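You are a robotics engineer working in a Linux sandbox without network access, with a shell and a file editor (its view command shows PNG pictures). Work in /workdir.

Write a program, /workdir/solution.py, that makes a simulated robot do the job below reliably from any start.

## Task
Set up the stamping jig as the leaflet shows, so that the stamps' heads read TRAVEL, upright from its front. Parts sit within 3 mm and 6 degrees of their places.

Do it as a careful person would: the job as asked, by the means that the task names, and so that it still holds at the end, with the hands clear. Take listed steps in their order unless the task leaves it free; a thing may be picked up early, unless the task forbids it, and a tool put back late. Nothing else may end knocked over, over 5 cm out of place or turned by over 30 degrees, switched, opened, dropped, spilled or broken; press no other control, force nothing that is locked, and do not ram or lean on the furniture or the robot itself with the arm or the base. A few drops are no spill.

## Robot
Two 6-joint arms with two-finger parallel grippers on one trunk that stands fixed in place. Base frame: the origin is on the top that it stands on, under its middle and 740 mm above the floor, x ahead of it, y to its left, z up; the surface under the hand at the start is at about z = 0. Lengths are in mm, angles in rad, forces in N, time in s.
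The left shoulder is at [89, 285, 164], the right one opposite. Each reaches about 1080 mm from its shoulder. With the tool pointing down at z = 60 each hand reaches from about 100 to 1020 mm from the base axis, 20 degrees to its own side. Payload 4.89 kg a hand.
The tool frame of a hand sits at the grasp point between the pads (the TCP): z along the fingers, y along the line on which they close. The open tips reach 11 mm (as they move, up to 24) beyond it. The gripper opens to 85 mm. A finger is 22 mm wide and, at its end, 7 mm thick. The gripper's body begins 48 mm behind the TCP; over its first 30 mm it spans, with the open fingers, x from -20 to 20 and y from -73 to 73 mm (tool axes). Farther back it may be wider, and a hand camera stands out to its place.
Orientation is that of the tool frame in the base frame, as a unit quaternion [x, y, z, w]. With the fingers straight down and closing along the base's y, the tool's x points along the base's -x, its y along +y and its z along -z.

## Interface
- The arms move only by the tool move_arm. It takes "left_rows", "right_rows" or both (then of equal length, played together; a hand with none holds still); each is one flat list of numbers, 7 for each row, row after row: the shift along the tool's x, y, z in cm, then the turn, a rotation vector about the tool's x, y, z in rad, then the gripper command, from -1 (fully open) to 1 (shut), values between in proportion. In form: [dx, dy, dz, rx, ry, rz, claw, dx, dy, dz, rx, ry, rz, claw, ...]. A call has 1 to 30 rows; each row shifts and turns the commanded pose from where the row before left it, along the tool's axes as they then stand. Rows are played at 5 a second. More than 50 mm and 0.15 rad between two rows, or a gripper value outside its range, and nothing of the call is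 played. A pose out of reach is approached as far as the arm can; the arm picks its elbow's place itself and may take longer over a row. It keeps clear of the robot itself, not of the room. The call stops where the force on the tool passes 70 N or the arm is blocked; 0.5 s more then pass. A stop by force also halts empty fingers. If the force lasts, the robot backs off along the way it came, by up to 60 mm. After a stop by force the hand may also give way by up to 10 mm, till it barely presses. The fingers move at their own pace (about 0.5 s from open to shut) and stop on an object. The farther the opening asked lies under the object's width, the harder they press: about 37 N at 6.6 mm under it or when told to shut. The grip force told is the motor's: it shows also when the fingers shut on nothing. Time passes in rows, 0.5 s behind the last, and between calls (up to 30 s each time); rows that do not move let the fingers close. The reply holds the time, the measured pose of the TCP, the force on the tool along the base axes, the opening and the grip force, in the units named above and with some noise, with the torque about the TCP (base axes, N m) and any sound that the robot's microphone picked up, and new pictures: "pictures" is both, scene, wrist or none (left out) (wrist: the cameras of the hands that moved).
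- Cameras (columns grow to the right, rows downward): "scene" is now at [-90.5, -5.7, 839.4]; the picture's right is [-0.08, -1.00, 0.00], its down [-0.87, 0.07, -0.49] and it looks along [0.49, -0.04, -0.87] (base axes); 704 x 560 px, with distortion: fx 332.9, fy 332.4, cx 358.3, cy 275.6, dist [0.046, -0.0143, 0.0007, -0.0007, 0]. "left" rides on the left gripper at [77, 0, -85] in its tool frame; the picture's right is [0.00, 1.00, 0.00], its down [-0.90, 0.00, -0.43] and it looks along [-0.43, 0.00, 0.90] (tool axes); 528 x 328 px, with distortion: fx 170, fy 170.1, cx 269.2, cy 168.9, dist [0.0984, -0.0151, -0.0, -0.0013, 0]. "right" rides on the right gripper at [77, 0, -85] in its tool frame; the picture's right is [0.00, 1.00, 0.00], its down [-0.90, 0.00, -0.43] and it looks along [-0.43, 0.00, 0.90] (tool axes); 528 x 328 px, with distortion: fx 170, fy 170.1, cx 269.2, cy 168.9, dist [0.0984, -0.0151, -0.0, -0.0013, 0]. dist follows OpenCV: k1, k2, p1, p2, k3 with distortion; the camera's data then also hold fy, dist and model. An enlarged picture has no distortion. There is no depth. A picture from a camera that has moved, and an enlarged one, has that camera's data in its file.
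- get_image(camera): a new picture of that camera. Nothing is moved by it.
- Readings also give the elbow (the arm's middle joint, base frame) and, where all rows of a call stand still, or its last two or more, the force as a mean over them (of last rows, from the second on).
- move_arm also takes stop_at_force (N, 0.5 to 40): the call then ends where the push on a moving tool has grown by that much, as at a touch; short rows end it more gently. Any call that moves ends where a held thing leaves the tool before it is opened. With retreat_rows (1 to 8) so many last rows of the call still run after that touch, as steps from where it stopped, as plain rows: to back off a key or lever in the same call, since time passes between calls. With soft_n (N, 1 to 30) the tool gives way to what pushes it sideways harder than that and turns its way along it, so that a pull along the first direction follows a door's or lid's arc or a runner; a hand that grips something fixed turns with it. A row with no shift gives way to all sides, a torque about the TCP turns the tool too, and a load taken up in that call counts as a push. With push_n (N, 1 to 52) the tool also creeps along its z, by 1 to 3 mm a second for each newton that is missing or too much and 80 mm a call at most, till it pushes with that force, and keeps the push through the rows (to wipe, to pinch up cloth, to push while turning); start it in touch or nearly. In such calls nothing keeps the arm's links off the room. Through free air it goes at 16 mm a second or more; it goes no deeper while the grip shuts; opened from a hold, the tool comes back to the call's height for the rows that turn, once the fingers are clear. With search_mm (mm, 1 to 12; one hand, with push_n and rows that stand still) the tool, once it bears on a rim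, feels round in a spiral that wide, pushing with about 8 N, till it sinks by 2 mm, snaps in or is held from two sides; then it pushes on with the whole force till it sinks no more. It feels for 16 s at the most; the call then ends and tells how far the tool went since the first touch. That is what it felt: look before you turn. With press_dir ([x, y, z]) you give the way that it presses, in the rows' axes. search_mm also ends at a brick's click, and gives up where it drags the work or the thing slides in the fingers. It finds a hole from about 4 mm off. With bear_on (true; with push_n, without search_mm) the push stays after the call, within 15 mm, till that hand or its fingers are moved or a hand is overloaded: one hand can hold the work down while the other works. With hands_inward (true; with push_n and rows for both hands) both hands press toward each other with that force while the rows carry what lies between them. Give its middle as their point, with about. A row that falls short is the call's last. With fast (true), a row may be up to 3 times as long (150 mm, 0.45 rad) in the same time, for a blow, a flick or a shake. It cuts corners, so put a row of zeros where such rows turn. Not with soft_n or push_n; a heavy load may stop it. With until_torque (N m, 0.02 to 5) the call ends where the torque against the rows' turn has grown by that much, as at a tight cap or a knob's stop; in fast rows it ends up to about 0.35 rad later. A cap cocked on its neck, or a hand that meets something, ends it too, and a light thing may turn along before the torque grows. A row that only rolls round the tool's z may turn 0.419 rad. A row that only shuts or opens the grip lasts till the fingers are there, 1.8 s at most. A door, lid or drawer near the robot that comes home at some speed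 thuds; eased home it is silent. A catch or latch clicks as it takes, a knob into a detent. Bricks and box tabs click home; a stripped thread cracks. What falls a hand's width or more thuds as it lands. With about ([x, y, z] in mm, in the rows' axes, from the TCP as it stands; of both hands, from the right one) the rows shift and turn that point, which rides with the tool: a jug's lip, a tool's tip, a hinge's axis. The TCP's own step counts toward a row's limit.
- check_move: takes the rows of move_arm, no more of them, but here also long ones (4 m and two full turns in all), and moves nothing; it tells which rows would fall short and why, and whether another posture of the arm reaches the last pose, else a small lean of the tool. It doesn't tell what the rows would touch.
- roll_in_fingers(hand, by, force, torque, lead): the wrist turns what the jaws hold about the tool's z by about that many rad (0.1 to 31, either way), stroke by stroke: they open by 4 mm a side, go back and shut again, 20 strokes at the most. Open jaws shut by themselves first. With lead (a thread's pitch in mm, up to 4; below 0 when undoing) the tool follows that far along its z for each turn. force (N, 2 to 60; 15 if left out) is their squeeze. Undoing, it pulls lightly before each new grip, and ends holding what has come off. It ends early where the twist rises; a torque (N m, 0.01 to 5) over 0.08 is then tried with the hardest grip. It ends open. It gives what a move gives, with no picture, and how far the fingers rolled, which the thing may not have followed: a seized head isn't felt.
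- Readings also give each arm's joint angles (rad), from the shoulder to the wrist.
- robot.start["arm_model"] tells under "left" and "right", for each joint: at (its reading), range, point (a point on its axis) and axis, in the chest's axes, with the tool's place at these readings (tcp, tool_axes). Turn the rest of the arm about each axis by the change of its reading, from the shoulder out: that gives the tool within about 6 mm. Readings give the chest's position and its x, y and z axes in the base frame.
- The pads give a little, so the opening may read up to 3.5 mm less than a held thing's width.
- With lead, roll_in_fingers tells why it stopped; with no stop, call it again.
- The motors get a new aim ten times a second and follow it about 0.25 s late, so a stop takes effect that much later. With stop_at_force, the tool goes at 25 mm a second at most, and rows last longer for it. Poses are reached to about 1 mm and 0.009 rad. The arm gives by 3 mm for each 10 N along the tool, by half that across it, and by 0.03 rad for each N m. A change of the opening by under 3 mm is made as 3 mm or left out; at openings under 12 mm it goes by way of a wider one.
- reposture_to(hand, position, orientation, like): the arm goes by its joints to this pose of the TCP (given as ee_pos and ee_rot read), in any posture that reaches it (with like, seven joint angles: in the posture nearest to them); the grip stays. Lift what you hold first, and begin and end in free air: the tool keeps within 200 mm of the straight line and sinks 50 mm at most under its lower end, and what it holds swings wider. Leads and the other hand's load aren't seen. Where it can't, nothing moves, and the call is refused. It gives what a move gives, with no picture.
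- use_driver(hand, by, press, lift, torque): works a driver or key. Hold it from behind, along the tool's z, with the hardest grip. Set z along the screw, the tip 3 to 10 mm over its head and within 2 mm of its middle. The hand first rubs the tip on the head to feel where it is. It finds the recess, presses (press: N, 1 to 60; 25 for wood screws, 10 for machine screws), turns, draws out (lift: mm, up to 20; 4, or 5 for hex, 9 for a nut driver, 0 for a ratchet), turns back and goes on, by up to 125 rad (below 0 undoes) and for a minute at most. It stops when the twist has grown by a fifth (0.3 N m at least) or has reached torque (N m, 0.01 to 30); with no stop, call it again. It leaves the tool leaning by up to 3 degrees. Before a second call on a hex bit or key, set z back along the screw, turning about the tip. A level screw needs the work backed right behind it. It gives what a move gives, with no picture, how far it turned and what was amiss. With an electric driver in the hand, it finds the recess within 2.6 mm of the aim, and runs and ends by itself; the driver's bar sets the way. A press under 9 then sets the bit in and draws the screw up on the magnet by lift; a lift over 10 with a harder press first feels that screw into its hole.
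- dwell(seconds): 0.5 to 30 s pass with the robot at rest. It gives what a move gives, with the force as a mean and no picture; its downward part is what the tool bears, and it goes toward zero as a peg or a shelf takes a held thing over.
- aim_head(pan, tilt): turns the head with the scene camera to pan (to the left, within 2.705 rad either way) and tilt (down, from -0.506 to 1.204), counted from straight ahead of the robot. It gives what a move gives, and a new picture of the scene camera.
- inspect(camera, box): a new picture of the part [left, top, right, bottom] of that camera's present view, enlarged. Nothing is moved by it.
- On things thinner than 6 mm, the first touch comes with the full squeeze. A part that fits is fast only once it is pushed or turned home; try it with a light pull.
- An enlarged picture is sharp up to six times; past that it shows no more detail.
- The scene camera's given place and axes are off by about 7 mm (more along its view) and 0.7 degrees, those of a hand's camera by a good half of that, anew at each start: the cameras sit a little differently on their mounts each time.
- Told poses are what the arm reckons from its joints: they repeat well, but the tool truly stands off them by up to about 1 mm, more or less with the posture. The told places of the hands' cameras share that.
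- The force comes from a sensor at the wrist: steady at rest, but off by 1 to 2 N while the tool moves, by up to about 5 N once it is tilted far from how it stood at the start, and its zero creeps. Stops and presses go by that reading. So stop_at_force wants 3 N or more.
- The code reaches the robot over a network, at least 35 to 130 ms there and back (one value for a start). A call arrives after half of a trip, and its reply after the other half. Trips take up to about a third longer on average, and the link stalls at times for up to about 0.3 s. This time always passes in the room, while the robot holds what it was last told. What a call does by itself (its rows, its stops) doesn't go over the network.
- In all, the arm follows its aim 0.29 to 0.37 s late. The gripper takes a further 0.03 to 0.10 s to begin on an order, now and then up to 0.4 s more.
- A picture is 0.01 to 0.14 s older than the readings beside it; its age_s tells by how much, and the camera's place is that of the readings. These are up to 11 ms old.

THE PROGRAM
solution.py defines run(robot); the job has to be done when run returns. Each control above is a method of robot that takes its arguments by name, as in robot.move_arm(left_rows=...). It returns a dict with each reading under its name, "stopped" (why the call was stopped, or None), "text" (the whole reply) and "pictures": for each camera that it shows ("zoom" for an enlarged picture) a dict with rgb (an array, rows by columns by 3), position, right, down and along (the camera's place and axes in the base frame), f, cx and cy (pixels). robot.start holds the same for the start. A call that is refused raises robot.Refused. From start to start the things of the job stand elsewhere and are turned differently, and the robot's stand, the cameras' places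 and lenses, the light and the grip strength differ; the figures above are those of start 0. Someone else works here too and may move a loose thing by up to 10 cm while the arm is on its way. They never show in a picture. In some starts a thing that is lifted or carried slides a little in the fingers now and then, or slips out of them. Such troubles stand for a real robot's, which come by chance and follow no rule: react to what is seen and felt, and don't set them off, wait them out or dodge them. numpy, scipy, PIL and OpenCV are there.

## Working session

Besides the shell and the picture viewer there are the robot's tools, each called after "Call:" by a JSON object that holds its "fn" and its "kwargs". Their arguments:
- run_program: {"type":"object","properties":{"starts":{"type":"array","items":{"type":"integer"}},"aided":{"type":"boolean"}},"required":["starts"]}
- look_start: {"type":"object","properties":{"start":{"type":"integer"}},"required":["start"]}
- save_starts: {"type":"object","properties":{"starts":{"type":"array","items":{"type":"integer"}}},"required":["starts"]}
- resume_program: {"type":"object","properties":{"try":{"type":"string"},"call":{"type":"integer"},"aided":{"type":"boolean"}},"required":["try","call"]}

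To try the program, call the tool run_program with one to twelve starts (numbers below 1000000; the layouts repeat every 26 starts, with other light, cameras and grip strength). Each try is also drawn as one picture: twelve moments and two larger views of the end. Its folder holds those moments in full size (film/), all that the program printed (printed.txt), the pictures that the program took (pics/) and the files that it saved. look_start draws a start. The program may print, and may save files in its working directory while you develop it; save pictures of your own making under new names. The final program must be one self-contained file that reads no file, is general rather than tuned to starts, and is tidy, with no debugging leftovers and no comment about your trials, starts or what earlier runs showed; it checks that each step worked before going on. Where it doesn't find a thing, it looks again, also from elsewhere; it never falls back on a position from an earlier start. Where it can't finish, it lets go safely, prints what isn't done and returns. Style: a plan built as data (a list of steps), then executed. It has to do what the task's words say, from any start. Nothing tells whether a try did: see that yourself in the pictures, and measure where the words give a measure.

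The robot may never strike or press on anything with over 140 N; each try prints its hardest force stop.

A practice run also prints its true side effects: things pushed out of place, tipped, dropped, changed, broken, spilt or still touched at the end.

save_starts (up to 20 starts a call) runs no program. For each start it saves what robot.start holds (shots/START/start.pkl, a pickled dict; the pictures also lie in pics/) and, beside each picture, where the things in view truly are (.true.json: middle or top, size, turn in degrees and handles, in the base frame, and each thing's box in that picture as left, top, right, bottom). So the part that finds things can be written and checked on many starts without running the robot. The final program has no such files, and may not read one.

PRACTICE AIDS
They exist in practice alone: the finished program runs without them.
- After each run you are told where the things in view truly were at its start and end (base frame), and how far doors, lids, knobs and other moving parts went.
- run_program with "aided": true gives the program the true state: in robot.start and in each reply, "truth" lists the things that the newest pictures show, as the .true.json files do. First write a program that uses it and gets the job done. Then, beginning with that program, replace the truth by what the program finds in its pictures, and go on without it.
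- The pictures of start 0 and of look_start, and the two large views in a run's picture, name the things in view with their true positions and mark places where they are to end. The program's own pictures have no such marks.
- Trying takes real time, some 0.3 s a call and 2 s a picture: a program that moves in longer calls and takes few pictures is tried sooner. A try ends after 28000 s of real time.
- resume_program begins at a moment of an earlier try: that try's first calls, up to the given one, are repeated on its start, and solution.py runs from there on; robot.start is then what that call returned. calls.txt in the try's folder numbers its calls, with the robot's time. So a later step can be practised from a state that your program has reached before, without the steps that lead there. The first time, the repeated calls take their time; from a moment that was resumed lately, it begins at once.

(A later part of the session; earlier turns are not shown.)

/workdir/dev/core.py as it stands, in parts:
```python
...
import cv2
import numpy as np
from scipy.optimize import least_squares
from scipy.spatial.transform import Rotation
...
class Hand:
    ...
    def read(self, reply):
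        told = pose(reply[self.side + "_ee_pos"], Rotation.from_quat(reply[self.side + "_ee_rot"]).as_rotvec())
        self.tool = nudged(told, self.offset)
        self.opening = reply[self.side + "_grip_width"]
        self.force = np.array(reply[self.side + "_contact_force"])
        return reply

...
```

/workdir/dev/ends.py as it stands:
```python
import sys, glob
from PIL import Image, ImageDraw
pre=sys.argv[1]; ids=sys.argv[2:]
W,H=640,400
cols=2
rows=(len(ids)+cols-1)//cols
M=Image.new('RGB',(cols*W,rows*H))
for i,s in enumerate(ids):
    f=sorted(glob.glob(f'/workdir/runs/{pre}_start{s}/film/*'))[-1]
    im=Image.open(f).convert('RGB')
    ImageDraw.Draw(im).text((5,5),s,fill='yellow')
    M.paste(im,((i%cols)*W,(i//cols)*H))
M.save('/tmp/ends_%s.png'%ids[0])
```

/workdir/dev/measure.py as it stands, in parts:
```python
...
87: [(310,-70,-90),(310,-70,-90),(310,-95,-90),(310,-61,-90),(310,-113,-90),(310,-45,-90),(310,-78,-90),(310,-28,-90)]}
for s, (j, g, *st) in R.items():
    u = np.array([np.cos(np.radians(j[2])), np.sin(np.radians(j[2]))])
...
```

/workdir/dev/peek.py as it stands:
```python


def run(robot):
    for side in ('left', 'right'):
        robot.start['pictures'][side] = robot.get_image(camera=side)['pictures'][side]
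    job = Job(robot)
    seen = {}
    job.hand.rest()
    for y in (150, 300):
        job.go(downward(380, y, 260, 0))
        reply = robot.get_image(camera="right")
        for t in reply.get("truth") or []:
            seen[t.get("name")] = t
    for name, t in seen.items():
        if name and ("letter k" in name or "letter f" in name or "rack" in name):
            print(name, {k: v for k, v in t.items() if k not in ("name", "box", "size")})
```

Call:
{"fn": "run_program", "kwargs": {"starts": [88,89,90,91,92,93,94,95,96,97,98,99]}}

```text
start 88: the program ran to its end; ended at 468 s after 388 calls; force stops 0; side effects: none; picture: runs/063_start88/film.png
truly, at the start (base frame, mm): stamping jig middle [318.0, -11.0, 31.0], turned 78.0 degrees; long brass tag middle [290.0, -243.0, 20.0], turned -94.0 degrees; stamp guide middle [364.0, -248.0, 20.0], turned -94.0 degrees; letter e stamp middle [288.0, 260.0, 39.0], turned -93.0 degrees; letter a stamp middle [284.0, 184.0, 39.0], turned -3.0 degrees; letter l stamp middle [348.0, 256.0, 39.0], turned -93.0 degrees; letter r stamp middle [346.0, 219.0, 39.0], turned 177.0 degrees; letter v stamp middle [343.0, 181.0, 39.0], turned -93.0 degrees; letter t stamp middle [341.0, 143.0, 39.0], turned -93.0 degrees; stamping jig leaflet middle [551.0, -56.0, 133.0], turned -90.0 degrees; copper wire spool middle [625.0, 575.0, 24.0], turned 90.0 degrees; jig parts board middle [328.0, -246.0, 10.0], turned -94.0 degrees; brass wire spool middle [610.0, 660.0, 24.0], turned 90.0 degrees; letter f stamp middle [281.0, 146.0, 39.0], turned -93.0 degrees
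truly, at the end (base frame, mm): stamping jig middle [318.0, -11.0, 31.0], turned 78.0 degrees; stamp guide middle [318.0, -11.0, 44.0], turned -102.0 degrees; letter e stamp middle [323.0, 13.0, 62.0], turned 78.0 degrees; letter a stamp middle [316.0, -19.0, 62.0], turned 77.0 degrees; letter l stamp middle [326.0, 30.0, 62.0], turned 77.0 degrees; letter r stamp middle [312.0, -36.0, 62.0], turned 77.0 degrees; letter v stamp middle [319.0, -3.0, 62.0], turned 77.0 degrees; letter t stamp middle [308.0, -53.0, 62.0], turned 78.0 degrees; jig parts board middle [328.0, -246.0, 10.0], turned -94.0 degrees; stamping jig leaflet middle [551.0, -56.0, 133.0], turned -90.0 degrees
The jig is set up and reads TRAVEL.

start 89: the program ran to its end; ended at 685 s after 604 calls; force stops 0; side effects: none; picture: runs/063_start89/film.png
truly, at the start (base frame, mm): stamping jig middle [264.0, 13.0, 31.0], turned -134.0 degrees; long brass tag middle [240.0, -224.0, 20.0], turned -90.0 degrees; stamp guide middle [298.0, -268.0, 20.0], turned 94.0 degrees; letter e stamp middle [230.0, 307.0, 39.0], turned -90.0 degrees; letter a stamp middle [230.0, 231.0, 39.0], turned 0.0 degrees; letter l stamp middle [290.0, 307.0, 39.0], turned -90.0 degrees; letter r stamp middle [290.0, 269.0, 39.0], turned -180.0 degrees; letter v stamp middle [290.0, 231.0, 39.0], turned -90.0 degrees; letter t stamp middle [290.0, 193.0, 39.0], turned -90.0 degrees; stamping jig leaflet middle [486.0, -4.0, 133.0], turned -89.0 degrees; copper wire spool middle [575.0, 625.0, 24.0], turned 90.0 degrees; brass wire spool middle [560.0, 710.0, 24.0], turned 90.0 degrees; jig parts board middle [278.0, -224.0, 10.0], turned -90.0 degrees; duster middle [218.0, 550.0, 23.0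], its own corners [[254.0, 573.0, 1.0], [197.0, 632.0, 1.0], [240.0, 638.0, 28.0], [169.0, 469.0, 1.0]], 18% lying open
truly, at the end (base frame, mm): stamping jig middle [264.0, 13.0, 31.0], turned -134.0 degrees; long brass tag middle [265.0, 14.0, 26.0], turned -134.0 degrees; stamp guide middle [264.0, 13.0, 44.0], turned -134.0 degrees; letter e stamp middle [246.0, -6.0, 62.0], turned -134.0 degrees; letter a stamp middle [270.0, 19.0, 62.0], turned -135.0 degrees; letter l stamp middle [234.0, -18.0, 62.0], turned -134.0 degrees; letter r stamp middle [282.0, 30.0, 62.0], turned -134.0 degrees; letter v stamp middle [258.0, 6.0, 62.0], turned -134.0 degrees; letter t stamp middle [293.0, 43.0, 62.0], turned -134.0 degrees; jig parts board middle [278.0, -224.0, 10.0], turned -90.0 degrees; stamping jig leaflet middle [486.0, -4.0, 133.0], turned -89.0 degrees; stamping block middle [550.0, -470.0, 15.0], turned -82.0 degrees
Trying again: the part slipped out of the fingers.
Trying again: the right hand met something on its way.
Trying again: the fingers did not get down round the brass tag.
Trying again: the fingers did not get down round the brass tag.
Trying again: the right hand met something on its way.
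The jig is set up and reads TRAVEL.

start 90: the program ran to its end; ended at 536 s after 443 calls; force stops 0; side effects: none; picture: runs/063_start90/film.png
truly, at the start (base frame, mm): stamping jig middle [268.0, -15.0, 31.0], turned -177.0 degrees; stamp guide middle [335.0, -266.0, 16.0], turned -105.0 degrees; letter e stamp middle [230.0, 307.0, 39.0], turned -90.0 degrees; letter a stamp middle [230.0, 231.0, 39.0], turned 0.0 degrees; letter l stamp middle [290.0, 307.0, 39.0], turned -90.0 degrees; letter r stamp middle [290.0, 269.0, 39.0], turned -180.0 degrees; letter v stamp middle [290.0, 231.0, 39.0], turned -90.0 degrees; letter t stamp middle [290.0, 193.0, 39.0], turned -90.0 degrees; stamping jig leaflet middle [522.0, 81.0, 133.0], turned -93.0 degrees; jig parts board middle [262.0, -190.0, 10.0], turned -98.0 degrees; copper wire spool middle [575.0, 625.0, 24.0], turned 90.0 degrees; letter k stamp middle [230.0, 269.0, 39.0], turned -90.0 degrees; brass wire spool middle [560.0, 710.0, 24.0], turned 90.0 degrees; duster middle [218.0, 549.0, 23.0], its own corners [[254.0, 573.0, 1.0], [197.0, 632.0, 1.0], [240.0, 638.0, 28.0], [169.0, 469.0, 1.0]], 18% lying open; stamp rack middle [260.0, 250.0, 14.0], turned -90.0 degrees; stamping block middle [550.0, -470.0, 15.0], turned -82.0 degrees
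truly, at the end (base frame, mm): stamping jig middle [268.0, -15.0, 31.0], turned -177.0 degrees; long brass tag middle [267.0, -15.0, 26.0], turned 3.0 degrees; stamp guide middle [268.0, -15.0, 44.0], turned 3.0 degrees; letter e stamp middle [242.0, -16.0, 62.0], turned -177.0 degrees; letter a stamp middle [276.0, -14.0, 62.0], turned -177.0 degrees; letter l stamp middle [225.0, -17.0, 62.0], turned -177.0 degrees; letter r stamp middle [293.0, -13.0, 62.0], turned -177.0 degrees; letter v stamp middle [259.0, -15.0, 62.0], turned -177.0 degrees; letter t stamp middle [310.0, -12.0, 62.0], turned -177.0 degrees; jig parts board middle [262.0, -190.0, 10.0], turned -98.0 degrees; stamping block middle [550.0, -470.0, 15.0], turned -82.0 degrees
Trying again: the part slipped out of the fingers.
The jig is set up and reads TRAVEL.

start 91: the program ran to its end; ended at 485 s after 382 calls; force stops 0; side effects: none; picture: runs/063_start91/film.png
truly, at the start (base frame, mm): stamping jig middle [275.0, 52.0, 31.0], turned 36.0 degrees; long brass tag middle [222.0, -170.0, 20.0], turned -90.0 degrees; stamp guide middle [296.0, -170.0, 20.0], turned -90.0 degrees; letter e stamp middle [230.0, 357.0, 39.0], turned -90.0 degrees; letter a stamp middle [230.0, 281.0, 39.0], turned 0.0 degrees; letter l stamp middle [290.0, 357.0, 39.0], turned -90.0 degrees; letter r stamp middle [290.0, 319.0, 39.0], turned -180.0 degrees; letter v stamp middle [290.0, 281.0, 39.0], turned -90.0 degrees; letter t stamp middle [290.0, 243.0, 39.0], turned -90.0 degrees; stamping jig leaflet middle [501.0, 82.0, 133.0], turned -90.0 degrees; copper wire spool middle [575.0, 675.0, 24.0], turned 90.0 degrees; brass wire spool middle [560.0, 760.0, 24.0],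 turned 90.0 degrees; stamp rack middle [260.0, 300.0, 14.0], turned -90.0 degrees; letter f stamp middle [230.0, 243.0, 39.0], turned -90.0 degrees
truly, at the end (base frame, mm): stamping jig middle [275.0, 52.0, 31.0], turned 36.0 degrees; long brass tag middle [275.0, 53.0, 26.0], turned -144.0 degrees; stamp guide middle [275.0, 52.0, 44.0], turned -144.0 degrees; letter e stamp middle [295.0, 66.0, 62.0], turned 36.0 degrees; letter a stamp middle [268.0, 47.0, 62.0], turned 36.0 degrees; letter l stamp middle [309.0, 77.0, 62.0], turned 36.0 degrees; letter r stamp middle [254.0, 37.0, 62.0], turned 36.0 degrees; letter v stamp middle [282.0, 57.0, 62.0], turned 36.0 degrees; letter t stamp middle [241.0, 27.0, 62.0], turned 36.0 degrees; jig parts board middle [260.0, -170.0, 10.0], turned -90.0 degrees; stamping block middle [550.0, -420.0, 15.0], turned -82.0 degrees; rawhide mallet middle [457.0, -602.0, 19.0], turned -78.0 degrees
The jig is set up and reads TRAVEL.

start 92: the program ran to its end; ended at 486 s after 409 calls; force stops 0; side effects: none; picture: runs/063_start92/film.png
truly, at the start (base frame, mm): stamping jig middle [310.0, 30.0, 31.0], turned -90.0 degrees; long brass tag middle [284.0, -218.0, 20.0], turned -93.0 degrees; stamp guide middle [384.0, -299.0, 20.0], turned -62.0 degrees; letter e stamp middle [280.0, 307.0, 39.0], turned -90.0 degrees; letter a stamp middle [280.0, 231.0, 39.0], turned 0.0 degrees; letter l stamp middle [340.0, 307.0, 39.0], turned -90.0 degrees; letter r stamp middle [340.0, 269.0, 39.0], turned -180.0 degrees; letter v stamp middle [340.0, 231.0, 39.0], turned -90.0 degrees; letter t stamp middle [340.0, 193.0, 39.0], turned -90.0 degrees; stamping jig leaflet middle [549.0,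 96.0, 133.0], turned -99.0 degrees; letter k stamp middle [280.0, 269.0, 39.0], turned -90.0 degrees; copper wire spool middle [625.0, 625.0, 24.0], turned 90.0 degrees; duster middle [268.0, 549.0, 23.0], its own corners [[304.0, 573.0, 1.0], [247.0, 632.0, 1.0], [290.0, 638.0, 28.0], [219.0, 469.0, 1.0]], 18% lying open; stamp rack middle [310.0, 250.0, 14.0], turned -90.0 degrees; letter f stamp middle [280.0, 193.0, 39.0], turned -90.0 degrees; brass wire spool middle [610.0, 710.0, 24.0], turned 90.0 degrees
truly, at the end (base frame, mm): stamping jig middle [310.0, 30.0, 31.0], turned -90.0 degrees; stamp guide middle [310.0, 30.0, 44.0], turned -90.0 degrees; letter e stamp middle [310.0, 5.0, 62.0], turned -90.0 degrees; letter a stamp middle [310.0, 39.0, 62.0], turned -90.0 degrees; letter l stamp middle [310.0, -13.0, 62.0], turned -90.0 degrees; letter r stamp middle [310.0, 55.0, 62.0], turned -90.0 degrees; letter v stamp middle [310.0, 22.0, 62.0], turned -90.0 degrees; letter t stamp middle [310.0, 73.0, 62.0], turned -90.0 degrees; jig parts board middle [322.0, -220.0, 10.0], turned -93.0 degrees; stamping block middle [600.0, -470.0, 15.0], turned -82.0 degrees
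The jig is set up and reads TRAVEL.

start 93: the program ran to its end; ended at 493 s after 411 calls; force stops 0; side effects: none; picture: runs/063_start93/film.png
truly, at the start (base frame, mm): stamping jig middle [367.0, 26.0, 31.0], turned 177.0 degrees; stamp guide middle [409.0, -159.0, 20.0], turned -95.0 degrees; letter e stamp middle [330.0, 359.0, 39.0], turned -92.0 degrees; letter a stamp middle [327.0, 283.0, 39.0], turned -2.0 degrees; letter l stamp middle [390.0, 357.0, 39.0], turned -92.0 degrees; letter r stamp middle [389.0, 319.0, 39.0], turned 178.0 degrees; letter v stamp middle [387.0, 281.0, 39.0], turned -92.0 degrees; letter t stamp middle [386.0, 243.0, 39.0], turned -92.0 degrees; stamping jig leaflet middle [595.0, -44.0, 133.0], turned -92.0 degrees; jig parts board middle [373.0, -155.0, 10.0], turned -95.0 degrees; copper wire spool middle [675.0, 675.0, 24.0], turned 90.0 degrees; letter k stamp middle [329.0, 321.0, 39.0], turned -92.0 degrees; stamp rack middle [358.0, 301.0, 14.0], turned -92.0 degrees; duster middle [318.0, 599.0, 23.0], its own corners [[354.0, 623.0, 1.0], [297.0, 682.0, 1.0], [340.0, 688.0, 28.0], [269.0, 519.0, 1.0]], 18% lying open; brass wire spool middle [660.0, 760.0, 24.0], turned 90.0 degrees; letter f stamp middle [326.0, 245.0, 39.0], turned -92.0 degrees
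truly, at the end (base frame, mm): stamping jig middle [367.0, 26.0, 31.0], turned 177.0 degrees; long brass tag middle [366.0, 26.0, 26.0], turned -4.0 degrees; stamp guide middle [367.0, 25.0, 44.0], turned -3.0 degrees; letter e stamp middle [342.0, 27.0, 62.0], turned 176.0 degrees; letter a stamp middle [376.0, 25.0, 62.0], turned 176.0 degrees; letter l stamp middle [325.0, 28.0, 62.0], turned 176.0 degrees; letter r stamp middle [393.0, 24.0, 62.0], turned 176.0 degrees; letter v stamp middle [359.0, 26.0, 62.0], turned 176.0 degrees; letter t stamp middle [410.0, 23.0, 62.0], turned 177.0 degrees; jig parts board middle [373.0, -155.0, 10.0], turned -95.0 degrees; stamping jig leaflet middle [595.0, -44.0, 133.0], turned -92.0 degrees
The jig is set up and reads TRAVEL.

start 94: the program ran to its end; ended at 443 s after 381 calls; force stops 0; side effects: none; picture: runs/063_start94/film.png
truly, at the start (base frame, mm): stamping jig middle [310.0, -20.0, 31.0], turned -90.0 degrees; long brass tag middle [277.0, -260.0, 20.0], turned -112.0 degrees; stamp guide middle [349.0, -328.0, 20.0], turned 68.0 degrees; letter e stamp middle [284.0, 260.0, 39.0], turned -91.0 degrees; letter a stamp middle [283.0, 184.0, 39.0], turned -1.0 degrees; letter l stamp middle [344.0, 259.0, 39.0], turned -91.0 degrees; letter r stamp middle [344.0, 221.0, 39.0], turned 179.0 degrees; letter v stamp middle [343.0, 183.0, 39.0], turned -91.0 degrees; letter t stamp middle [343.0, 145.0, 39.0], turned -91.0 degrees; stamping jig leaflet middle [549.0, -94.0, 133.0], turned -92.0 degrees; copper wire spool middle [625.0, 575.0, 24.0], turned 90.0 degrees; brass wire spool middle [610.0, 660.0, 24.0], turned 90.0 degrees; jig parts board middle [312.0, -274.0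, 10.0], turned -112.0 degrees; duster middle [268.0, 499.0, 23.0], its own corners [[304.0, 523.0, 1.0], [247.0, 582.0, 1.0], [290.0, 588.0, 28.0], [219.0, 419.0, 1.0]], 18% lying open
truly, at the end (base frame, mm): stamping jig middle [310.0, -20.0, 31.0], turned -90.0 degrees; stamp guide middle [310.0, -20.0, 44.0], turned 90.0 degrees; letter e stamp middle [309.0, -45.0, 62.0], turned -90.0 degrees; letter a stamp middle [310.0, -11.0, 62.0], turned -90.0 degrees; letter l stamp middle [309.0, -62.0, 62.0], turned -90.0 degrees; letter r stamp middle [310.0, 6.0, 62.0], turned -90.0 degrees; letter v stamp middle [309.0, -28.0, 62.0], turned -90.0 degrees; letter t stamp middle [310.0, 23.0, 62.0], turned -90.0 degrees; jig parts board middle [312.0, -274.0, 10.0], turned -112.0 degrees; stamping jig leaflet middle [549.0, -94.0, 133.0], turned -92.0 degrees
The jig is set up and reads TRAVEL.

start 95: the program ran to its end; ended at 437 s after 376 calls; force stops 0; side effects: none; picture: runs/063_start95/film.png
truly, at the start (base frame, mm): stamping jig middle [305.0, 12.0, 31.0], turned -170.0 degrees; long brass tag middle [272.0, -269.0, 20.0], turned -84.0 degrees; stamp guide middle [374.0, -183.0, 20.0], turned -109.0 degrees; letter e stamp middle [280.0, 257.0, 39.0], turned -90.0 degrees; letter a stamp middle [280.0, 181.0, 39.0], turned 0.0 degrees; letter l stamp middle [340.0, 257.0, 39.0], turned -90.0 degrees; letter r stamp middle [340.0, 219.0, 39.0], turned -180.0 degrees; letter v stamp middle [340.0, 181.0, 39.0], turned -90.0 degrees; letter t stamp middle [340.0, 143.0, 39.0], turned -90.0 degrees; stamping jig leaflet middle [541.0, -90.0, 133.0], turned -92.0 degrees; copper wire spool middle [625.0, 575.0,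 24.0], turned 90.0 degrees; brass wire spool middle [610.0, 660.0, 24.0], turned 90.0 degrees; duster middle [268.0, 499.0, 23.0], its own corners [[304.0, 523.0, 1.0], [247.0, 582.0, 1.0], [290.0, 588.0, 28.0], [219.0, 419.0, 1.0]], 18% lying open; letter k stamp middle [280.0, 219.0, 39.0], turned -90.0 degrees; stamp rack middle [310.0, 200.0, 14.0], turned -90.0 degrees; jig parts board middle [310.0, -265.0, 10.0], turned -84.0 degrees
truly, at the end (base frame, mm): stamping jig middle [305.0, 12.0, 31.0], turned -170.0 degrees; long brass tag middle [306.0, 13.0, 26.0], turned 10.0 degrees; stamp guide middle [305.0, 12.0, 44.0], turned -170.0 degrees; letter e stamp middle [280.0, 7.0, 62.0], turned -170.0 degrees; letter a stamp middle [313.0, 14.0, 62.0], turned -170.0 degrees; letter l stamp middle [263.0, 4.0, 62.0], turned -170.0 degrees; letter r stamp middle [329.0, 17.0, 62.0], turned -170.0 degrees; letter v stamp middle [296.0, 11.0, 62.0], turned -170.0 degrees; letter t stamp middle [346.0, 20.0, 62.0], turned -170.0 degrees; jig parts board middle [310.0, -265.0, 10.0], turned -84.0 degrees; stamping jig leaflet middle [541.0, -90.0, 133.0], turned -92.0 degrees
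The jig is set up and reads TRAVEL.

start 96: the program ran to its end; ended at 478 s after 405 calls; force stops 0; side effects: none; picture: runs/063_start96/film.png
truly, at the start (base frame, mm): stamping jig middle [254.0, 70.0, 31.0], turned -17.0 degrees; long brass tag middle [223.0, -223.0, 20.0], turned -82.0 degrees; stamp guide middle [285.0, -258.0, 20.0], turned 98.0 degrees; letter a stamp middle [230.0, 231.0, 39.0], turned 0.0 degrees; letter l stamp middle [290.0, 307.0, 39.0], turned -90.0 degrees; letter r stamp middle [290.0, 269.0, 39.0], turned -180.0 degrees; letter v stamp middle [290.0, 231.0, 39.0], turned -90.0 degrees; letter t stamp middle [290.0, 193.0, 39.0], turned -90.0 degrees; stamping jig leaflet middle [486.0, -23.0, 133.0], turned -92.0 degrees; copper wire spool middle [575.0, 625.0, 24.0], turned 90.0 degrees; brass wire spool middle [560.0, 710.0, 24.0], turned 90.0 degrees; duster middle [218.0, 549.0, 23.0], its own corners [[254.0, 573.0, 1.0], [197.0, 632.0, 1.0], [240.0, 638.0, 28.0], [169.0, 469.0, 1.0]], 18% lying open; jig parts board middle [261.0, -218.0, 10.0], turned -82.0 degrees
truly, at the end (base frame, mm): stamping jig middle [254.0, 70.0, 31.0], turned -17.0 degrees; long brass tag middle [255.0, 70.0, 26.0], turned -17.0 degrees; stamp guide middle [255.0, 70.0, 44.0], turned 163.0 degrees; letter e stamp middle [279.0, 63.0, 62.0], turned -17.0 degrees; letter a stamp middle [246.0, 72.0, 62.0], turned -17.0 degrees; letter l stamp middle [295.0, 58.0, 62.0], turned -17.0 degrees; letter r stamp middle [230.0, 77.0, 62.0], turned -16.0 degrees; letter v stamp middle [262.0, 68.0, 62.0], turned -17.0 degrees; letter t stamp middle [214.0, 82.0, 62.0], turned -17.0 degrees; jig parts board middle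 [261.0, -218.0, 10.0], turned -82.0 degrees; stamping jig leaflet middle [486.0, -23.0, 133.0], turned -92.0 degrees; stamping block middle [550.0, -470.0, 15.0], turned -82.0 degrees
Trying again: the stamp T came to 16 mm over its seat.
The jig is set up and reads TRAVEL.

start 97: the program ran to its end; ended at 468 s after 389 calls; force stops 0; side effects: none; picture: runs/063_start97/film.png
truly, at the start (base frame, mm): stamping jig middle [365.0, 149.0, 31.0], turned -143.0 degrees; long brass tag middle [341.0, -90.0, 20.0], turned -98.0 degrees; stamp guide middle [414.0, -100.0, 20.0], turned -98.0 degrees; letter e stamp middle [330.0, 407.0, 39.0], turned -90.0 degrees; letter a stamp middle [330.0, 331.0, 39.0], turned 0.0 degrees; letter l stamp middle [390.0, 407.0, 39.0], turned -90.0 degrees; letter r stamp middle [390.0, 369.0, 39.0], turned -180.0 degrees; letter v stamp middle [390.0, 331.0, 39.0], turned -90.0 degrees; letter t stamp middle [390.0, 293.0, 39.0], turned -90.0 degrees; duster middle [318.0, 649.0, 23.0], its own corners [[354.0, 673.0, 1.0], [297.0, 732.0, 1.0], [340.0, 738.0, 28.0], [269.0, 569.0, 1.0]], 18% lying open; stamping jig leaflet middle [616.0, 98.0, 133.0], turned -86.0 degrees; jig parts board middle [378.0, -95.0, 10.0], turned -98.0 degrees; letter f stamp middle [330.0, 293.0, 39.0], turned -90.0 degrees; letter k stamp middle [330.0, 369.0, 39.0], turned -90.0 degrees; stamp rack middle [360.0, 350.0, 14.0], turned -90.0 degrees; brass wire spool middle [660.0, 810.0, 24.0], turned 90.0 degrees
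truly, at the end (base frame, mm): stamping jig middle [365.0, 149.0, 31.0], turned -143.0 degrees; long brass tag middle [365.0, 149.0, 26.0], turned -143.0 degrees; stamp guide middle [365.0, 149.0, 44.0], turned -143.0 degrees; letter e stamp middle [344.0, 133.0, 62.0], turned -143.0 degrees; letter a stamp middle [372.0, 154.0, 62.0], turned -143.0 degrees; letter l stamp middle [330.0, 123.0, 62.0], turned -143.0 degrees; letter r stamp middle [385.0, 165.0, 62.0], turned -143.0 degrees; letter v stamp middle [358.0, 144.0, 62.0], turned -143.0 degrees; letter t stamp middle [399.0, 175.0, 62.0], turned -143.0 degrees; jig parts board middle [378.0, -95.0, 10.0], turned -98.0 degrees; stamping block middle [650.0, -370.0, 15.0], turned -82.0 degrees
The jig is set up and reads TRAVEL.

start 98: the program ran to its end; ended at 483 s after 392 calls; force stops 0; side effects: none; picture: runs/063_start98/film.png
truly, at the start (base frame, mm): stamping jig middle [291.0, 60.0, 31.0], turned 142.0 degrees; long brass tag middle [284.0, -199.0, 20.0], turned -84.0 degrees; stamp guide middle [358.0, -192.0, 20.0], turned -84.0 degrees; letter e stamp middle [280.0, 307.0, 39.0], turned -90.0 degrees; letter a stamp middle [280.0, 231.0, 39.0], turned 0.0 degrees; letter l stamp middle [340.0, 307.0, 39.0], turned -90.0 degrees; letter r stamp middle [340.0, 269.0, 39.0], turned -180.0 degrees; letter v stamp middle [340.0, 231.0, 39.0], turned -90.0 degrees; letter t stamp middle [340.0, 193.0, 39.0], turned -90.0 degrees; stamping jig leaflet middle [541.0, 85.0, 133.0], turned -83.0 degrees; jig parts board middle [322.0, -196.0, 10.0], turned -84.0 degrees; letter f stamp middle [280.0, 193.0, 39.0], turned -90.0 degrees; letter k stamp middle [280.0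, 269.0, 39.0], turned -90.0 degrees; duster middle [268.0, 549.0, 23.0], its own corners [[304.0, 573.0, 1.0], [247.0, 632.0, 1.0], [290.0, 638.0, 28.0], [219.0, 469.0, 1.0]], 18% lying open; stamp rack middle [310.0, 250.0, 14.0], turned -90.0 degrees; copper wire spool middle [625.0, 625.0, 24.0], turned 90.0 degrees
truly, at the end (base frame, mm): stamping jig middle [291.0, 60.0, 31.0], turned 142.0 degrees; long brass tag middle [291.0, 60.0, 26.0], turned -38.0 degrees; stamp guide middle [290.0, 60.0, 44.0], turned -38.0 degrees; letter e stamp middle [270.0, 76.0, 62.0], turned 142.0 degrees; letter a stamp middle [297.0, 54.0, 62.0], turned 142.0 degrees; letter l stamp middle [257.0, 86.0, 62.0], turned 142.0 degrees; letter r stamp middle [311.0, 44.0, 62.0], turned 142.0 degrees; letter v stamp middle [284.0, 65.0, 62.0], turned 142.0 degrees; letter t stamp middle [324.0, 34.0, 62.0], turned 142.0 degrees; jig parts board middle [322.0, -196.0, 10.0], turned -84.0 degrees; stamping block middle [600.0, -470.0, 15.0], turned -82.0 degrees
The jig is set up and reads TRAVEL.

start 99: the program ran to its end; ended at 456 s after 389 calls; force stops 0; side effects: none; picture: runs/063_start99/film.png
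truly, at the start (base frame, mm): stamping jig middle [298.0, 64.0, 31.0], turned -17.0 degrees; long brass tag middle [290.0, -224.0, 20.0], turned -85.0 degrees; stamp guide middle [381.0, -172.0, 20.0], turned -110.0 degrees; letter e stamp middle [280.0, 307.0, 39.0], turned -90.0 degrees; letter a stamp middle [280.0, 231.0, 39.0], turned 0.0 degrees; letter l stamp middle [340.0, 307.0, 39.0], turned -90.0 degrees; letter r stamp middle [340.0, 269.0, 39.0], turned -180.0 degrees; letter v stamp middle [340.0, 231.0, 39.0], turned -90.0 degrees; letter t stamp middle [340.0, 193.0, 39.0], turned -90.0 degrees; stamping jig leaflet middle [574.0, 33.0, 133.0], turned -90.0 degrees; copper wire spool middle [625.0, 625.0, 24.0], turned 90.0 degrees; duster middle [268.0, 550.0, 23.0], its own corners [[304.0, 573.0, 1.0], [247.0, 632.0, 1.0], [290.0, 638.0, 28.0], [219.0, 469.0, 1.0]], 18% lying open; letter k stamp middle [280.0, 269.0, 39.0], turned -90.0 degrees; brass wire spool middle [610.0, 710.0, 24.0], turned 90.0 degrees; stamp rack middle [310.0, 250.0, 14.0], turned -90.0 degrees; jig parts board middle [328.0, -221.0, 10.0], turned -85.0 degrees
truly, at the end (base frame, mm): stamping jig middle [298.0, 64.0, 31.0], turned -17.0 degrees; long brass tag middle [298.0, 63.0, 26.0], turned -17.0 degrees; stamp guide middle [298.0, 64.0, 44.0], turned -17.0 degrees; letter e stamp middle [322.0, 56.0, 62.0], turned -18.0 degrees; letter a stamp middle [290.0, 66.0, 62.0], turned -17.0 degrees; letter l stamp middle [339.0, 51.0, 62.0], turned -17.0 degrees; letter r stamp middle [274.0, 71.0, 62.0], turned -17.0 degrees; letter v stamp middle [306.0, 61.0, 62.0], turned -18.0 degrees; letter t stamp middle [258.0, 76.0, 62.0], turned -17.0 degrees;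 jig parts board middle [328.0, -221.0, 10.0], turned -85.0 degrees; stamping block middle [600.0, -470.0, 15.0], turned -82.0 degrees
The jig is set up and reads TRAVEL.
```

View /workdir/runs/063_start89/film.png

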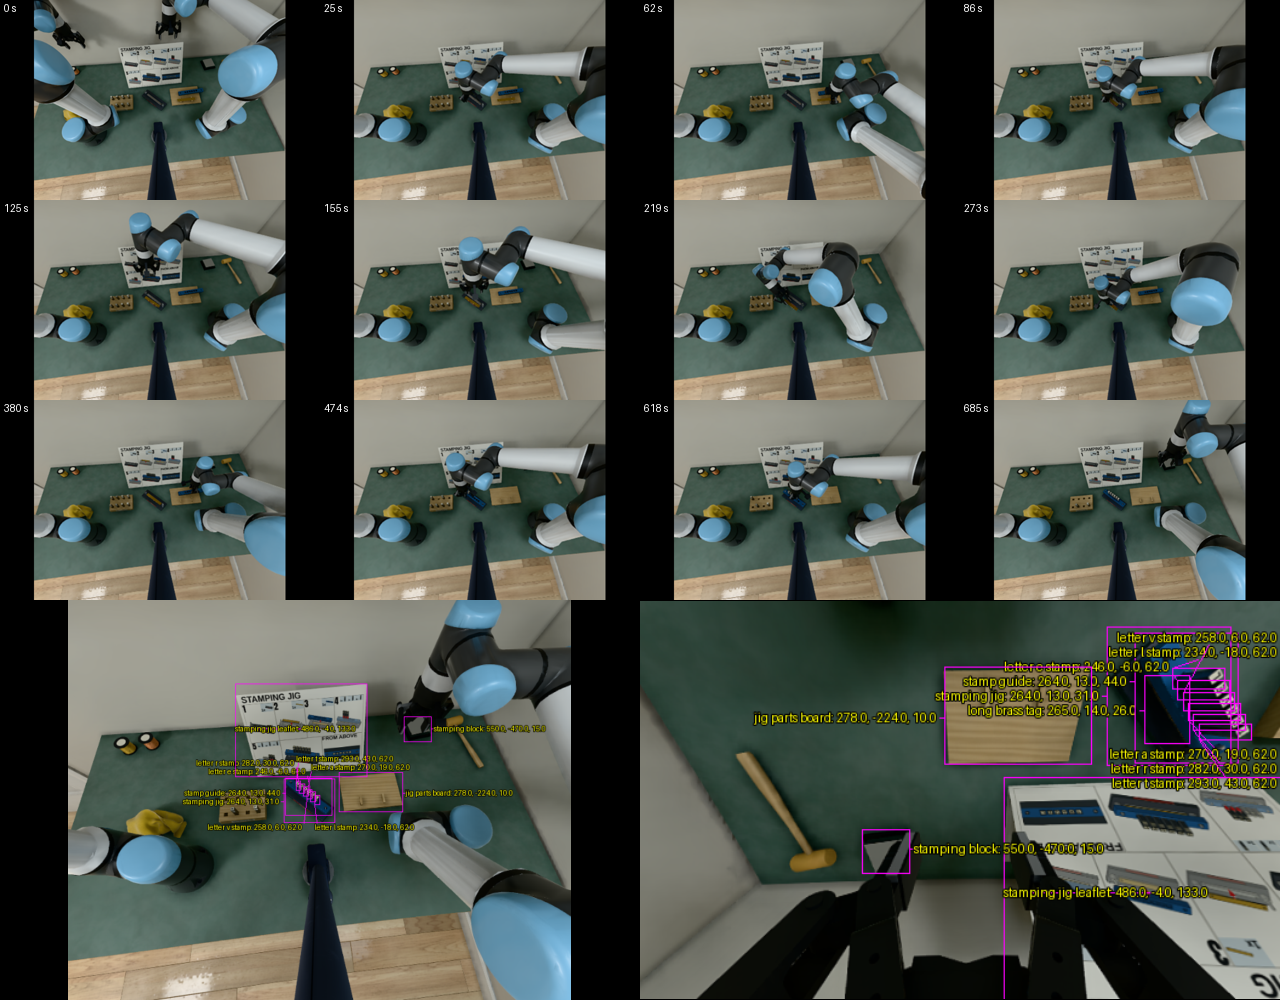

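```bash
cd /workdir && python3 dev/ends.py 063 88 89 90 91 92 93; python3 dev/ends.py 063 94 95 96 97 98 99; grep -n "met something" -B22 -A4 dev/p5_hand.py | head -70
```

```text
131-            batch = rows[first:first + 30]
132-            reply = self.read(self.robot.move_arm(**self.as_argument(batch), **options))
133-            if reply["stopped"]:
134-                self.aim = self.tool
135-                return reply["stopped"]
136-            for row in batch:
137-                self.aim = self.aim @ pose(np.multiply(row[:3], 10), row[3:6])
138-        return None
139-
140-    def can_reach(self, *goals):
141-        if any(abs(self.wrist(goal)) > WRIST_RANGE or self.distance(goal[:3, 3]) < self.sidestep for goal in goals):
142-            return False
143-        rows = self.rows(goals, 300, 0.9)
144-        return len(rows) <= 30 and "short" not in self.robot.check_move(**self.as_argument(rows))["text"]
145-
146-    def move(self, *goals, step=40, **options):
147-        """Goes through the goals in free air."""
148-        stopped = self.play(self.rows(goals, step, 0.135), **options)
149-        self.aim = nudged(self.tool, np.clip(gap(self.tool, self.aim), -0.8 * AIM_GRID, 0.8 * AIM_GRID))
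150-        if stopped and "left the tool" in stopped:
151-            raise Slipped("the part slipped out of the fingers")
152-        if stopped:
153:            raise Blocked(f"the {self.side} hand met something on its way")
154-        miss = gap(self.tool, goals[-1])
155-        if np.linalg.norm(miss[:3]) > 8 or np.linalg.norm(miss[3:]) > 0.1:
156-            raise FellShort(f"the {self.side} hand fell short")
157-
```

View /tmp/ends_88.png

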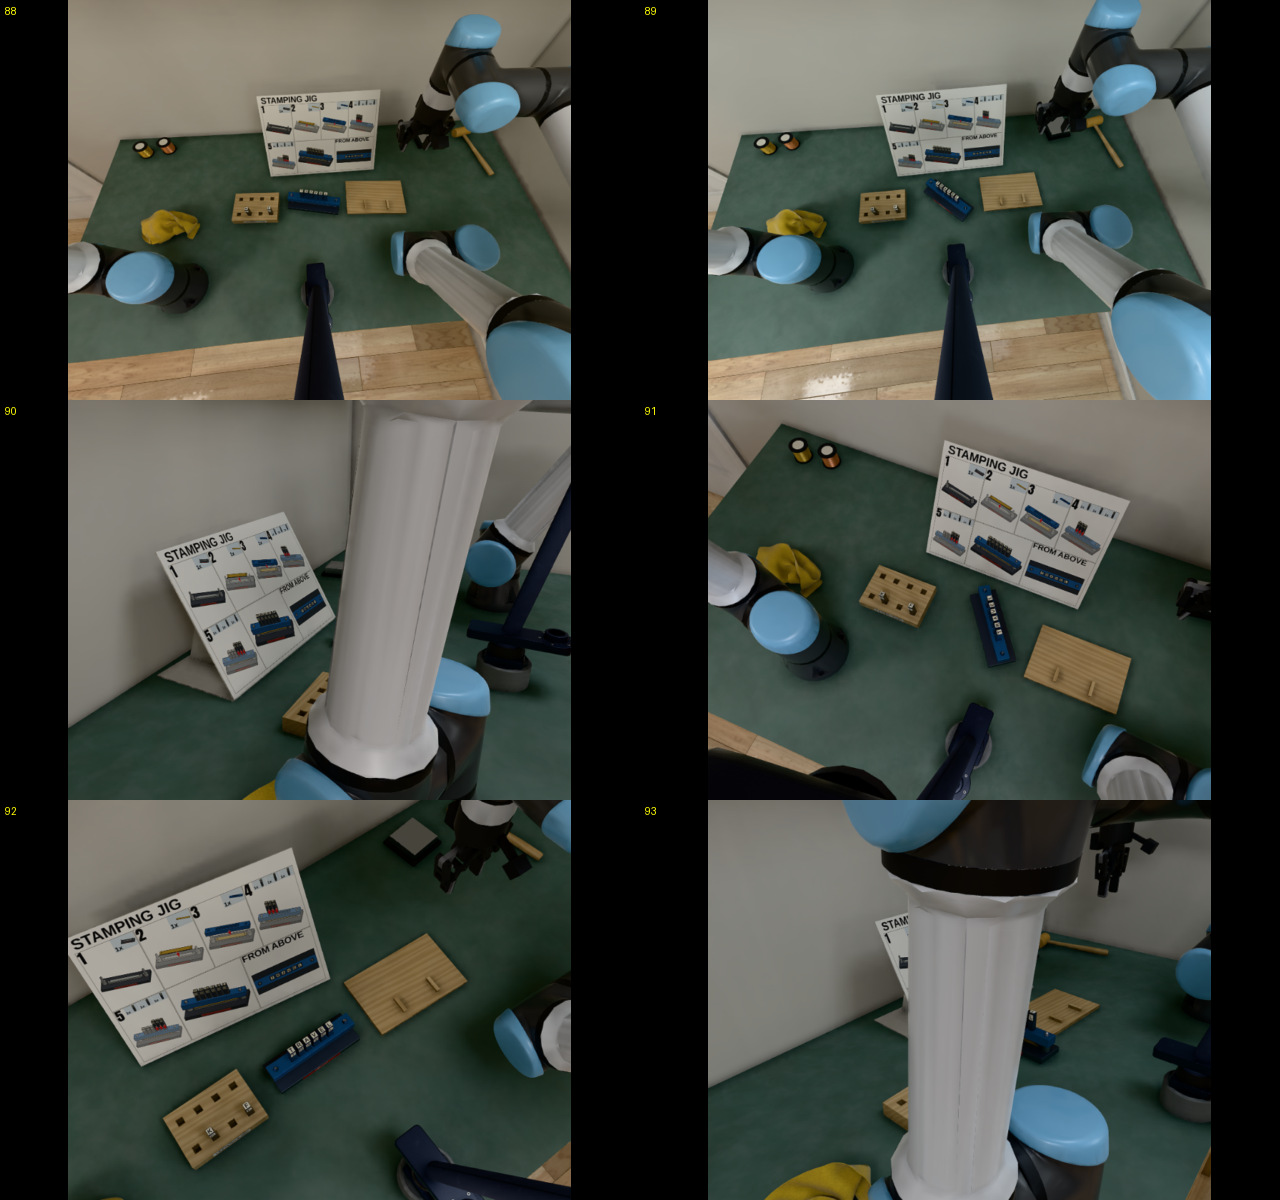

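View /tmp/ends_94.png

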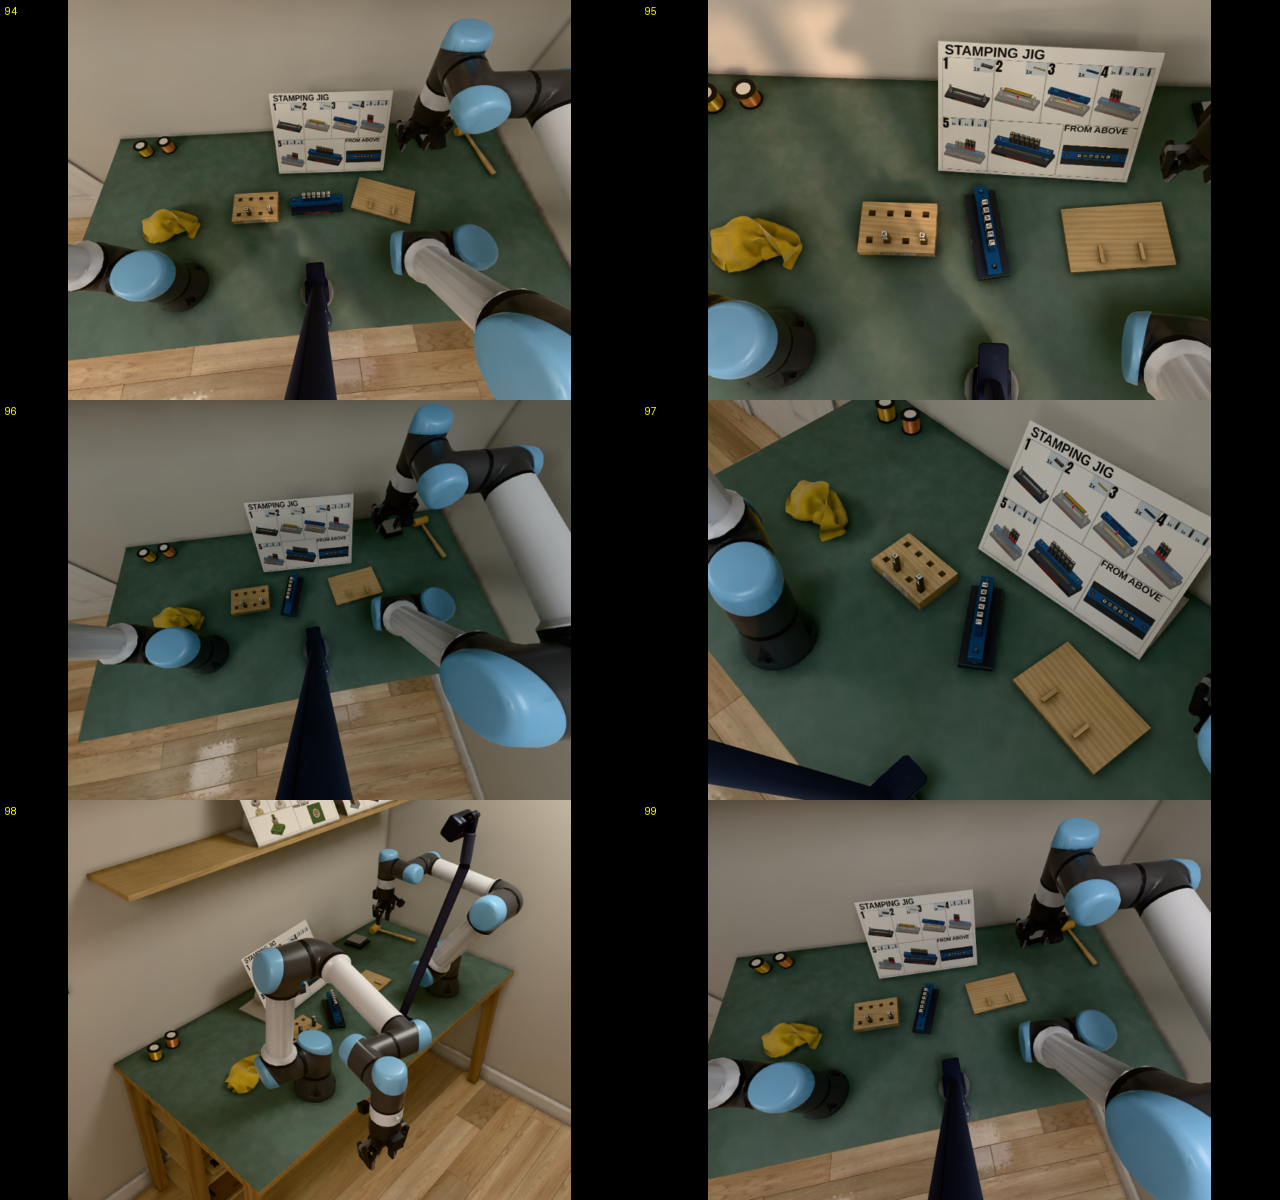

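```bash
cd /workdir && cat dev/core.py dev/peek.py > solution.py; for s in 90 93 98; do tail -1 runs/063_start$s/calls.txt; done
python3 - <<'EOF'
import re
s=open('/workdir/dev/measure.py').read()
new='''R = {
88: [(318,-11,78),(318,-11,-102),(323,13,78),(316,-19,77),(326,30,77),(312,-36,77),(319,-3,77),(308,-53,78)],
89: [(264,13,-134),(264,13,-134),(246,-6,-134),(270,19,-135),(234,-18,-134),(282,30,-134),(258,6,-134),(293,43,-134)],
90: [(268,-15,-177),(268,-15,3),(242,-16,-177),(276,-14,-177),(225,-17,-177),(293,-13,-177),(259,-15,-177),(310,-12,-177)],
91: [(275,52,36),(275,52,-144),(295,66,36),(268,47,36),(309,77,36),(254,37,36),(282,57,36),(241,27,36)],
92: [(310,30,-90),(310,30,-90),(310,5,-90),(310,39,-90),(310,-13,-90),(310,55,-90),(310,22,-90),(310,73,-90)],
93: [(367,26,177),(367,25,-3),(342,27,176),(376,25,176),(325,28,176),(393,24,176),(359,26,176),(410,23,177)],
94: [(310,-20,-90),(310,-20,90),(309,-45,-90),(310,-11,-90),(309,-62,-90),(310,6,-90),(309,-28,-90),(310,23,-90)],
95: [(305,12,-170),(305,12,-170),(280,7,-170),(313,14,-170),(263,4,-170),(329,17,-170),(296,11,-170),(346,20,-170)],
96: [(254,70,-17),(255,70,163),(279,63,-17),(246,72,-17),(295,58,-17),(230,77,-16),(262,68,-17),(214,82,-17)],
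97: [(365,149,-143),(365,149,-143),(344,133,-143),(372,154,-143),(330,123,-143),(385,165,-143),(358,144,-143),(399,175,-143)],
98: [(291,60,142),(290,60,-38),(270,76,142),(297,54,142),(257,86,142),(311,44,142),(284,65,142),(324,34,142)],
99: [(298,64,-17),(298,64,-17),(322,56,-18),(290,66,-17),(339,51,-17),(274,71,-17),(306,61,-18),(258,76,-17)]}
'''
exec("import numpy as np\n"+new+s[s.index("for s, (j"):])
EOF
grep -l slipped runs/056_start*/printed.txt runs/063_start*/printed.txt | wc -l; cat runs/056_start*/printed.txt runs/063_start*/printed.txt | sort | uniq -c
```

```text
443 535.8 s dwell
411 492.9 s dwell
392 483.0 s dwell
88 worst 1.2 mm, 1 deg
89 worst 1.4 mm, 1 deg
90 worst 0.9 mm, 0 deg
91 worst 1.2 mm, 0 deg
92 worst 0.5 mm, 0 deg
93 worst 1.0 mm, 1 deg
94 worst 1.1 mm, 0 deg
95 worst 1.3 mm, 0 deg
96 worst 1.0 mm, 1 deg
97 worst 1.1 mm, 0 deg
98 worst 1.0 mm, 0 deg
99 worst 0.8 mm, 1 deg
8
     24 The jig is set up and reads TRAVEL.
      3 Trying again: the fingers did not get down round the brass tag.
      9 Trying again: the part slipped out of the fingers.
      2 Trying again: the right hand met something on its way.
      1 Trying again: the stamp T came to 16 mm over its seat.
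```

Call:
{"fn": "resume_program", "kwargs": {"try": "063_start90", "call": 443, "aided": true}}

```text
start 90: the program ran to its end; ended at 546 s after 11 calls; force stops 0; side effects: none; picture: runs/064_start90/film.png
truly, at the start (base frame, mm): stamping jig middle [268.0, -15.0, 31.0], turned -177.0 degrees; stamp guide middle [335.0, -266.0, 16.0], turned -105.0 degrees; letter e stamp middle [230.0, 307.0, 39.0], turned -90.0 degrees; letter a stamp middle [230.0, 231.0, 39.0], turned 0.0 degrees; letter l stamp middle [290.0, 307.0, 39.0], turned -90.0 degrees; letter r stamp middle [290.0, 269.0, 39.0], turned -180.0 degrees; letter v stamp middle [290.0, 231.0, 39.0], turned -90.0 degrees; letter t stamp middle [290.0, 193.0, 39.0], turned -90.0 degrees; stamping jig leaflet middle [522.0, 81.0, 133.0], turned -93.0 degrees; jig parts board middle [262.0, -190.0, 10.0], turned -98.0 degrees; copper wire spool middle [575.0, 625.0, 24.0], turned 90.0 degrees; letter k stamp middle [230.0, 269.0, 39.0], turned -90.0 degrees; brass wire spool middle [560.0, 710.0, 24.0], turned 90.0 degrees; duster middle [218.0, 549.0, 23.0], its own corners [[254.0, 573.0, 1.0], [197.0, 632.0, 1.0], [240.0, 638.0, 28.0], [169.0, 469.0, 1.0]], 18% lying open; stamp rack middle [260.0, 250.0, 14.0], turned -90.0 degrees; stamping block middle [550.0, -470.0, 15.0], turned -82.0 degrees
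truly, at the end (base frame, mm): stamping jig middle [268.0, -15.0, 31.0], turned -177.0 degrees; long brass tag middle [267.0, -15.0, 26.0], turned 3.0 degrees; stamp guide middle [268.0, -15.0, 44.0], turned 3.0 degrees; letter e stamp middle [242.0, -16.0, 62.0], turned -177.0 degrees; letter a stamp middle [276.0, -14.0, 62.0], turned -177.0 degrees; letter l stamp middle [225.0, -17.0, 62.0], turned -177.0 degrees; letter r stamp middle [293.0, -13.0, 62.0], turned -177.0 degrees; letter v stamp middle [259.0, -15.0, 62.0], turned -177.0 degrees; letter t stamp middle [310.0, -12.0, 62.0], turned -177.0 degrees; letter k stamp middle [230.0, 269.0, 39.0], turned -90.0 degrees; stamp rack middle [260.0, 250.0, 14.0], turned -90.0 degrees; letter f stamp middle [230.0, 193.0, 39.0], turned -90.0 degrees; stamping jig leaflet middle [522.0, 81.0, 133.0], turned -93.0 degrees; duster middle [218.0, 549.0, 23.0], its own corners [[254.0, 573.0, 1.0], [197.0, 632.0, 1.0], [240.0, 638.0, 28.0], [169.0, 469.0, 1.0]], 18% lying open; copper wire spool middle [575.0, 625.0, 24.0], turned 90.0 degrees
letter f stamp {'centre': [230.0, 193.0, 39.0], 'yaw': -90.0, 'tilt': 0, 'foot_top_z': [4.0, 74.0]}
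stamp rack {'centre': [260.0, 250.0, 14.0], 'yaw': -90.0, 'tilt': 0, 'foot_top_z': [0.0, 28.0]}
letter k stamp {'centre': [230.0, 269.0, 39.0], 'yaw': -90.0, 'tilt': 0, 'foot_top_z': [4.0, 74.0]}
```

Call:
{"fn": "resume_program", "kwargs": {"try": "063_start93", "call": 411, "aided": true}}

```text
start 93: the program ran to its end; ended at 502 s after 11 calls; force stops 0; side effects: none; picture: runs/065_start93/film.png
truly, at the start (base frame, mm): stamping jig middle [367.0, 26.0, 31.0], turned 177.0 degrees; stamp guide middle [409.0, -159.0, 20.0], turned -95.0 degrees; letter e stamp middle [330.0, 359.0, 39.0], turned -92.0 degrees; letter a stamp middle [327.0, 283.0, 39.0], turned -2.0 degrees; letter l stamp middle [390.0, 357.0, 39.0], turned -92.0 degrees; letter r stamp middle [389.0, 319.0, 39.0], turned 178.0 degrees; letter v stamp middle [387.0, 281.0, 39.0], turned -92.0 degrees; letter t stamp middle [386.0, 243.0, 39.0], turned -92.0 degrees; stamping jig leaflet middle [595.0, -44.0, 133.0], turned -92.0 degrees; jig parts board middle [373.0, -155.0, 10.0], turned -95.0 degrees; copper wire spool middle [675.0, 675.0, 24.0], turned 90.0 degrees; letter k stamp middle [329.0, 321.0, 39.0], turned -92.0 degrees; stamp rack middle [358.0, 301.0, 14.0], turned -92.0 degrees; duster middle [318.0, 599.0, 23.0], its own corners [[354.0, 623.0, 1.0], [297.0, 682.0, 1.0], [340.0, 688.0, 28.0], [269.0, 519.0, 1.0]], 18% lying open; brass wire spool middle [660.0, 760.0, 24.0], turned 90.0 degrees; letter f stamp middle [326.0, 245.0, 39.0], turned -92.0 degrees
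truly, at the end (base frame, mm): stamping jig middle [367.0, 26.0, 31.0], turned 177.0 degrees; long brass tag middle [366.0, 26.0, 26.0], turned -4.0 degrees; stamp guide middle [367.0, 25.0, 44.0], turned -3.0 degrees; letter e stamp middle [342.0, 27.0, 62.0], turned 176.0 degrees; letter a stamp middle [376.0, 25.0, 62.0], turned 176.0 degrees; letter l stamp middle [325.0, 28.0, 62.0], turned 176.0 degrees; letter r stamp middle [393.0, 24.0, 62.0], turned 176.0 degrees; letter v stamp middle [359.0, 26.0, 62.0], turned 176.0 degrees; letter t stamp middle [410.0, 23.0, 62.0], turned 177.0 degrees; letter k stamp middle [329.0, 321.0, 39.0], turned -92.0 degrees; letter f stamp middle [326.0, 246.0, 39.0], turned -92.0 degrees; stamp rack middle [358.0, 301.0, 14.0], turned -92.0 degrees; duster middle [318.0, 599.0, 23.0], its own corners [[354.0, 623.0, 1.0], [297.0, 682.0, 1.0], [340.0, 688.0, 28.0], [269.0, 519.0, 1.0]], 18% lying open; stamping jig leaflet middle [595.0, -44.0, 133.0], turned -92.0 degrees
letter f stamp {'centre': [326.0, 246.0, 39.0], 'yaw': -92.0, 'tilt': 0, 'foot_top_z': [4.0, 74.0]}
letter k stamp {'centre': [329.0, 321.0, 39.0], 'yaw': -92.0, 'tilt': 0, 'foot_top_z': [4.0, 74.0]}
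stamp rack {'centre': [358.0, 301.0, 14.0], 'yaw': -92.0, 'tilt': 0, 'foot_top_z': [0.0, 28.0]}
```

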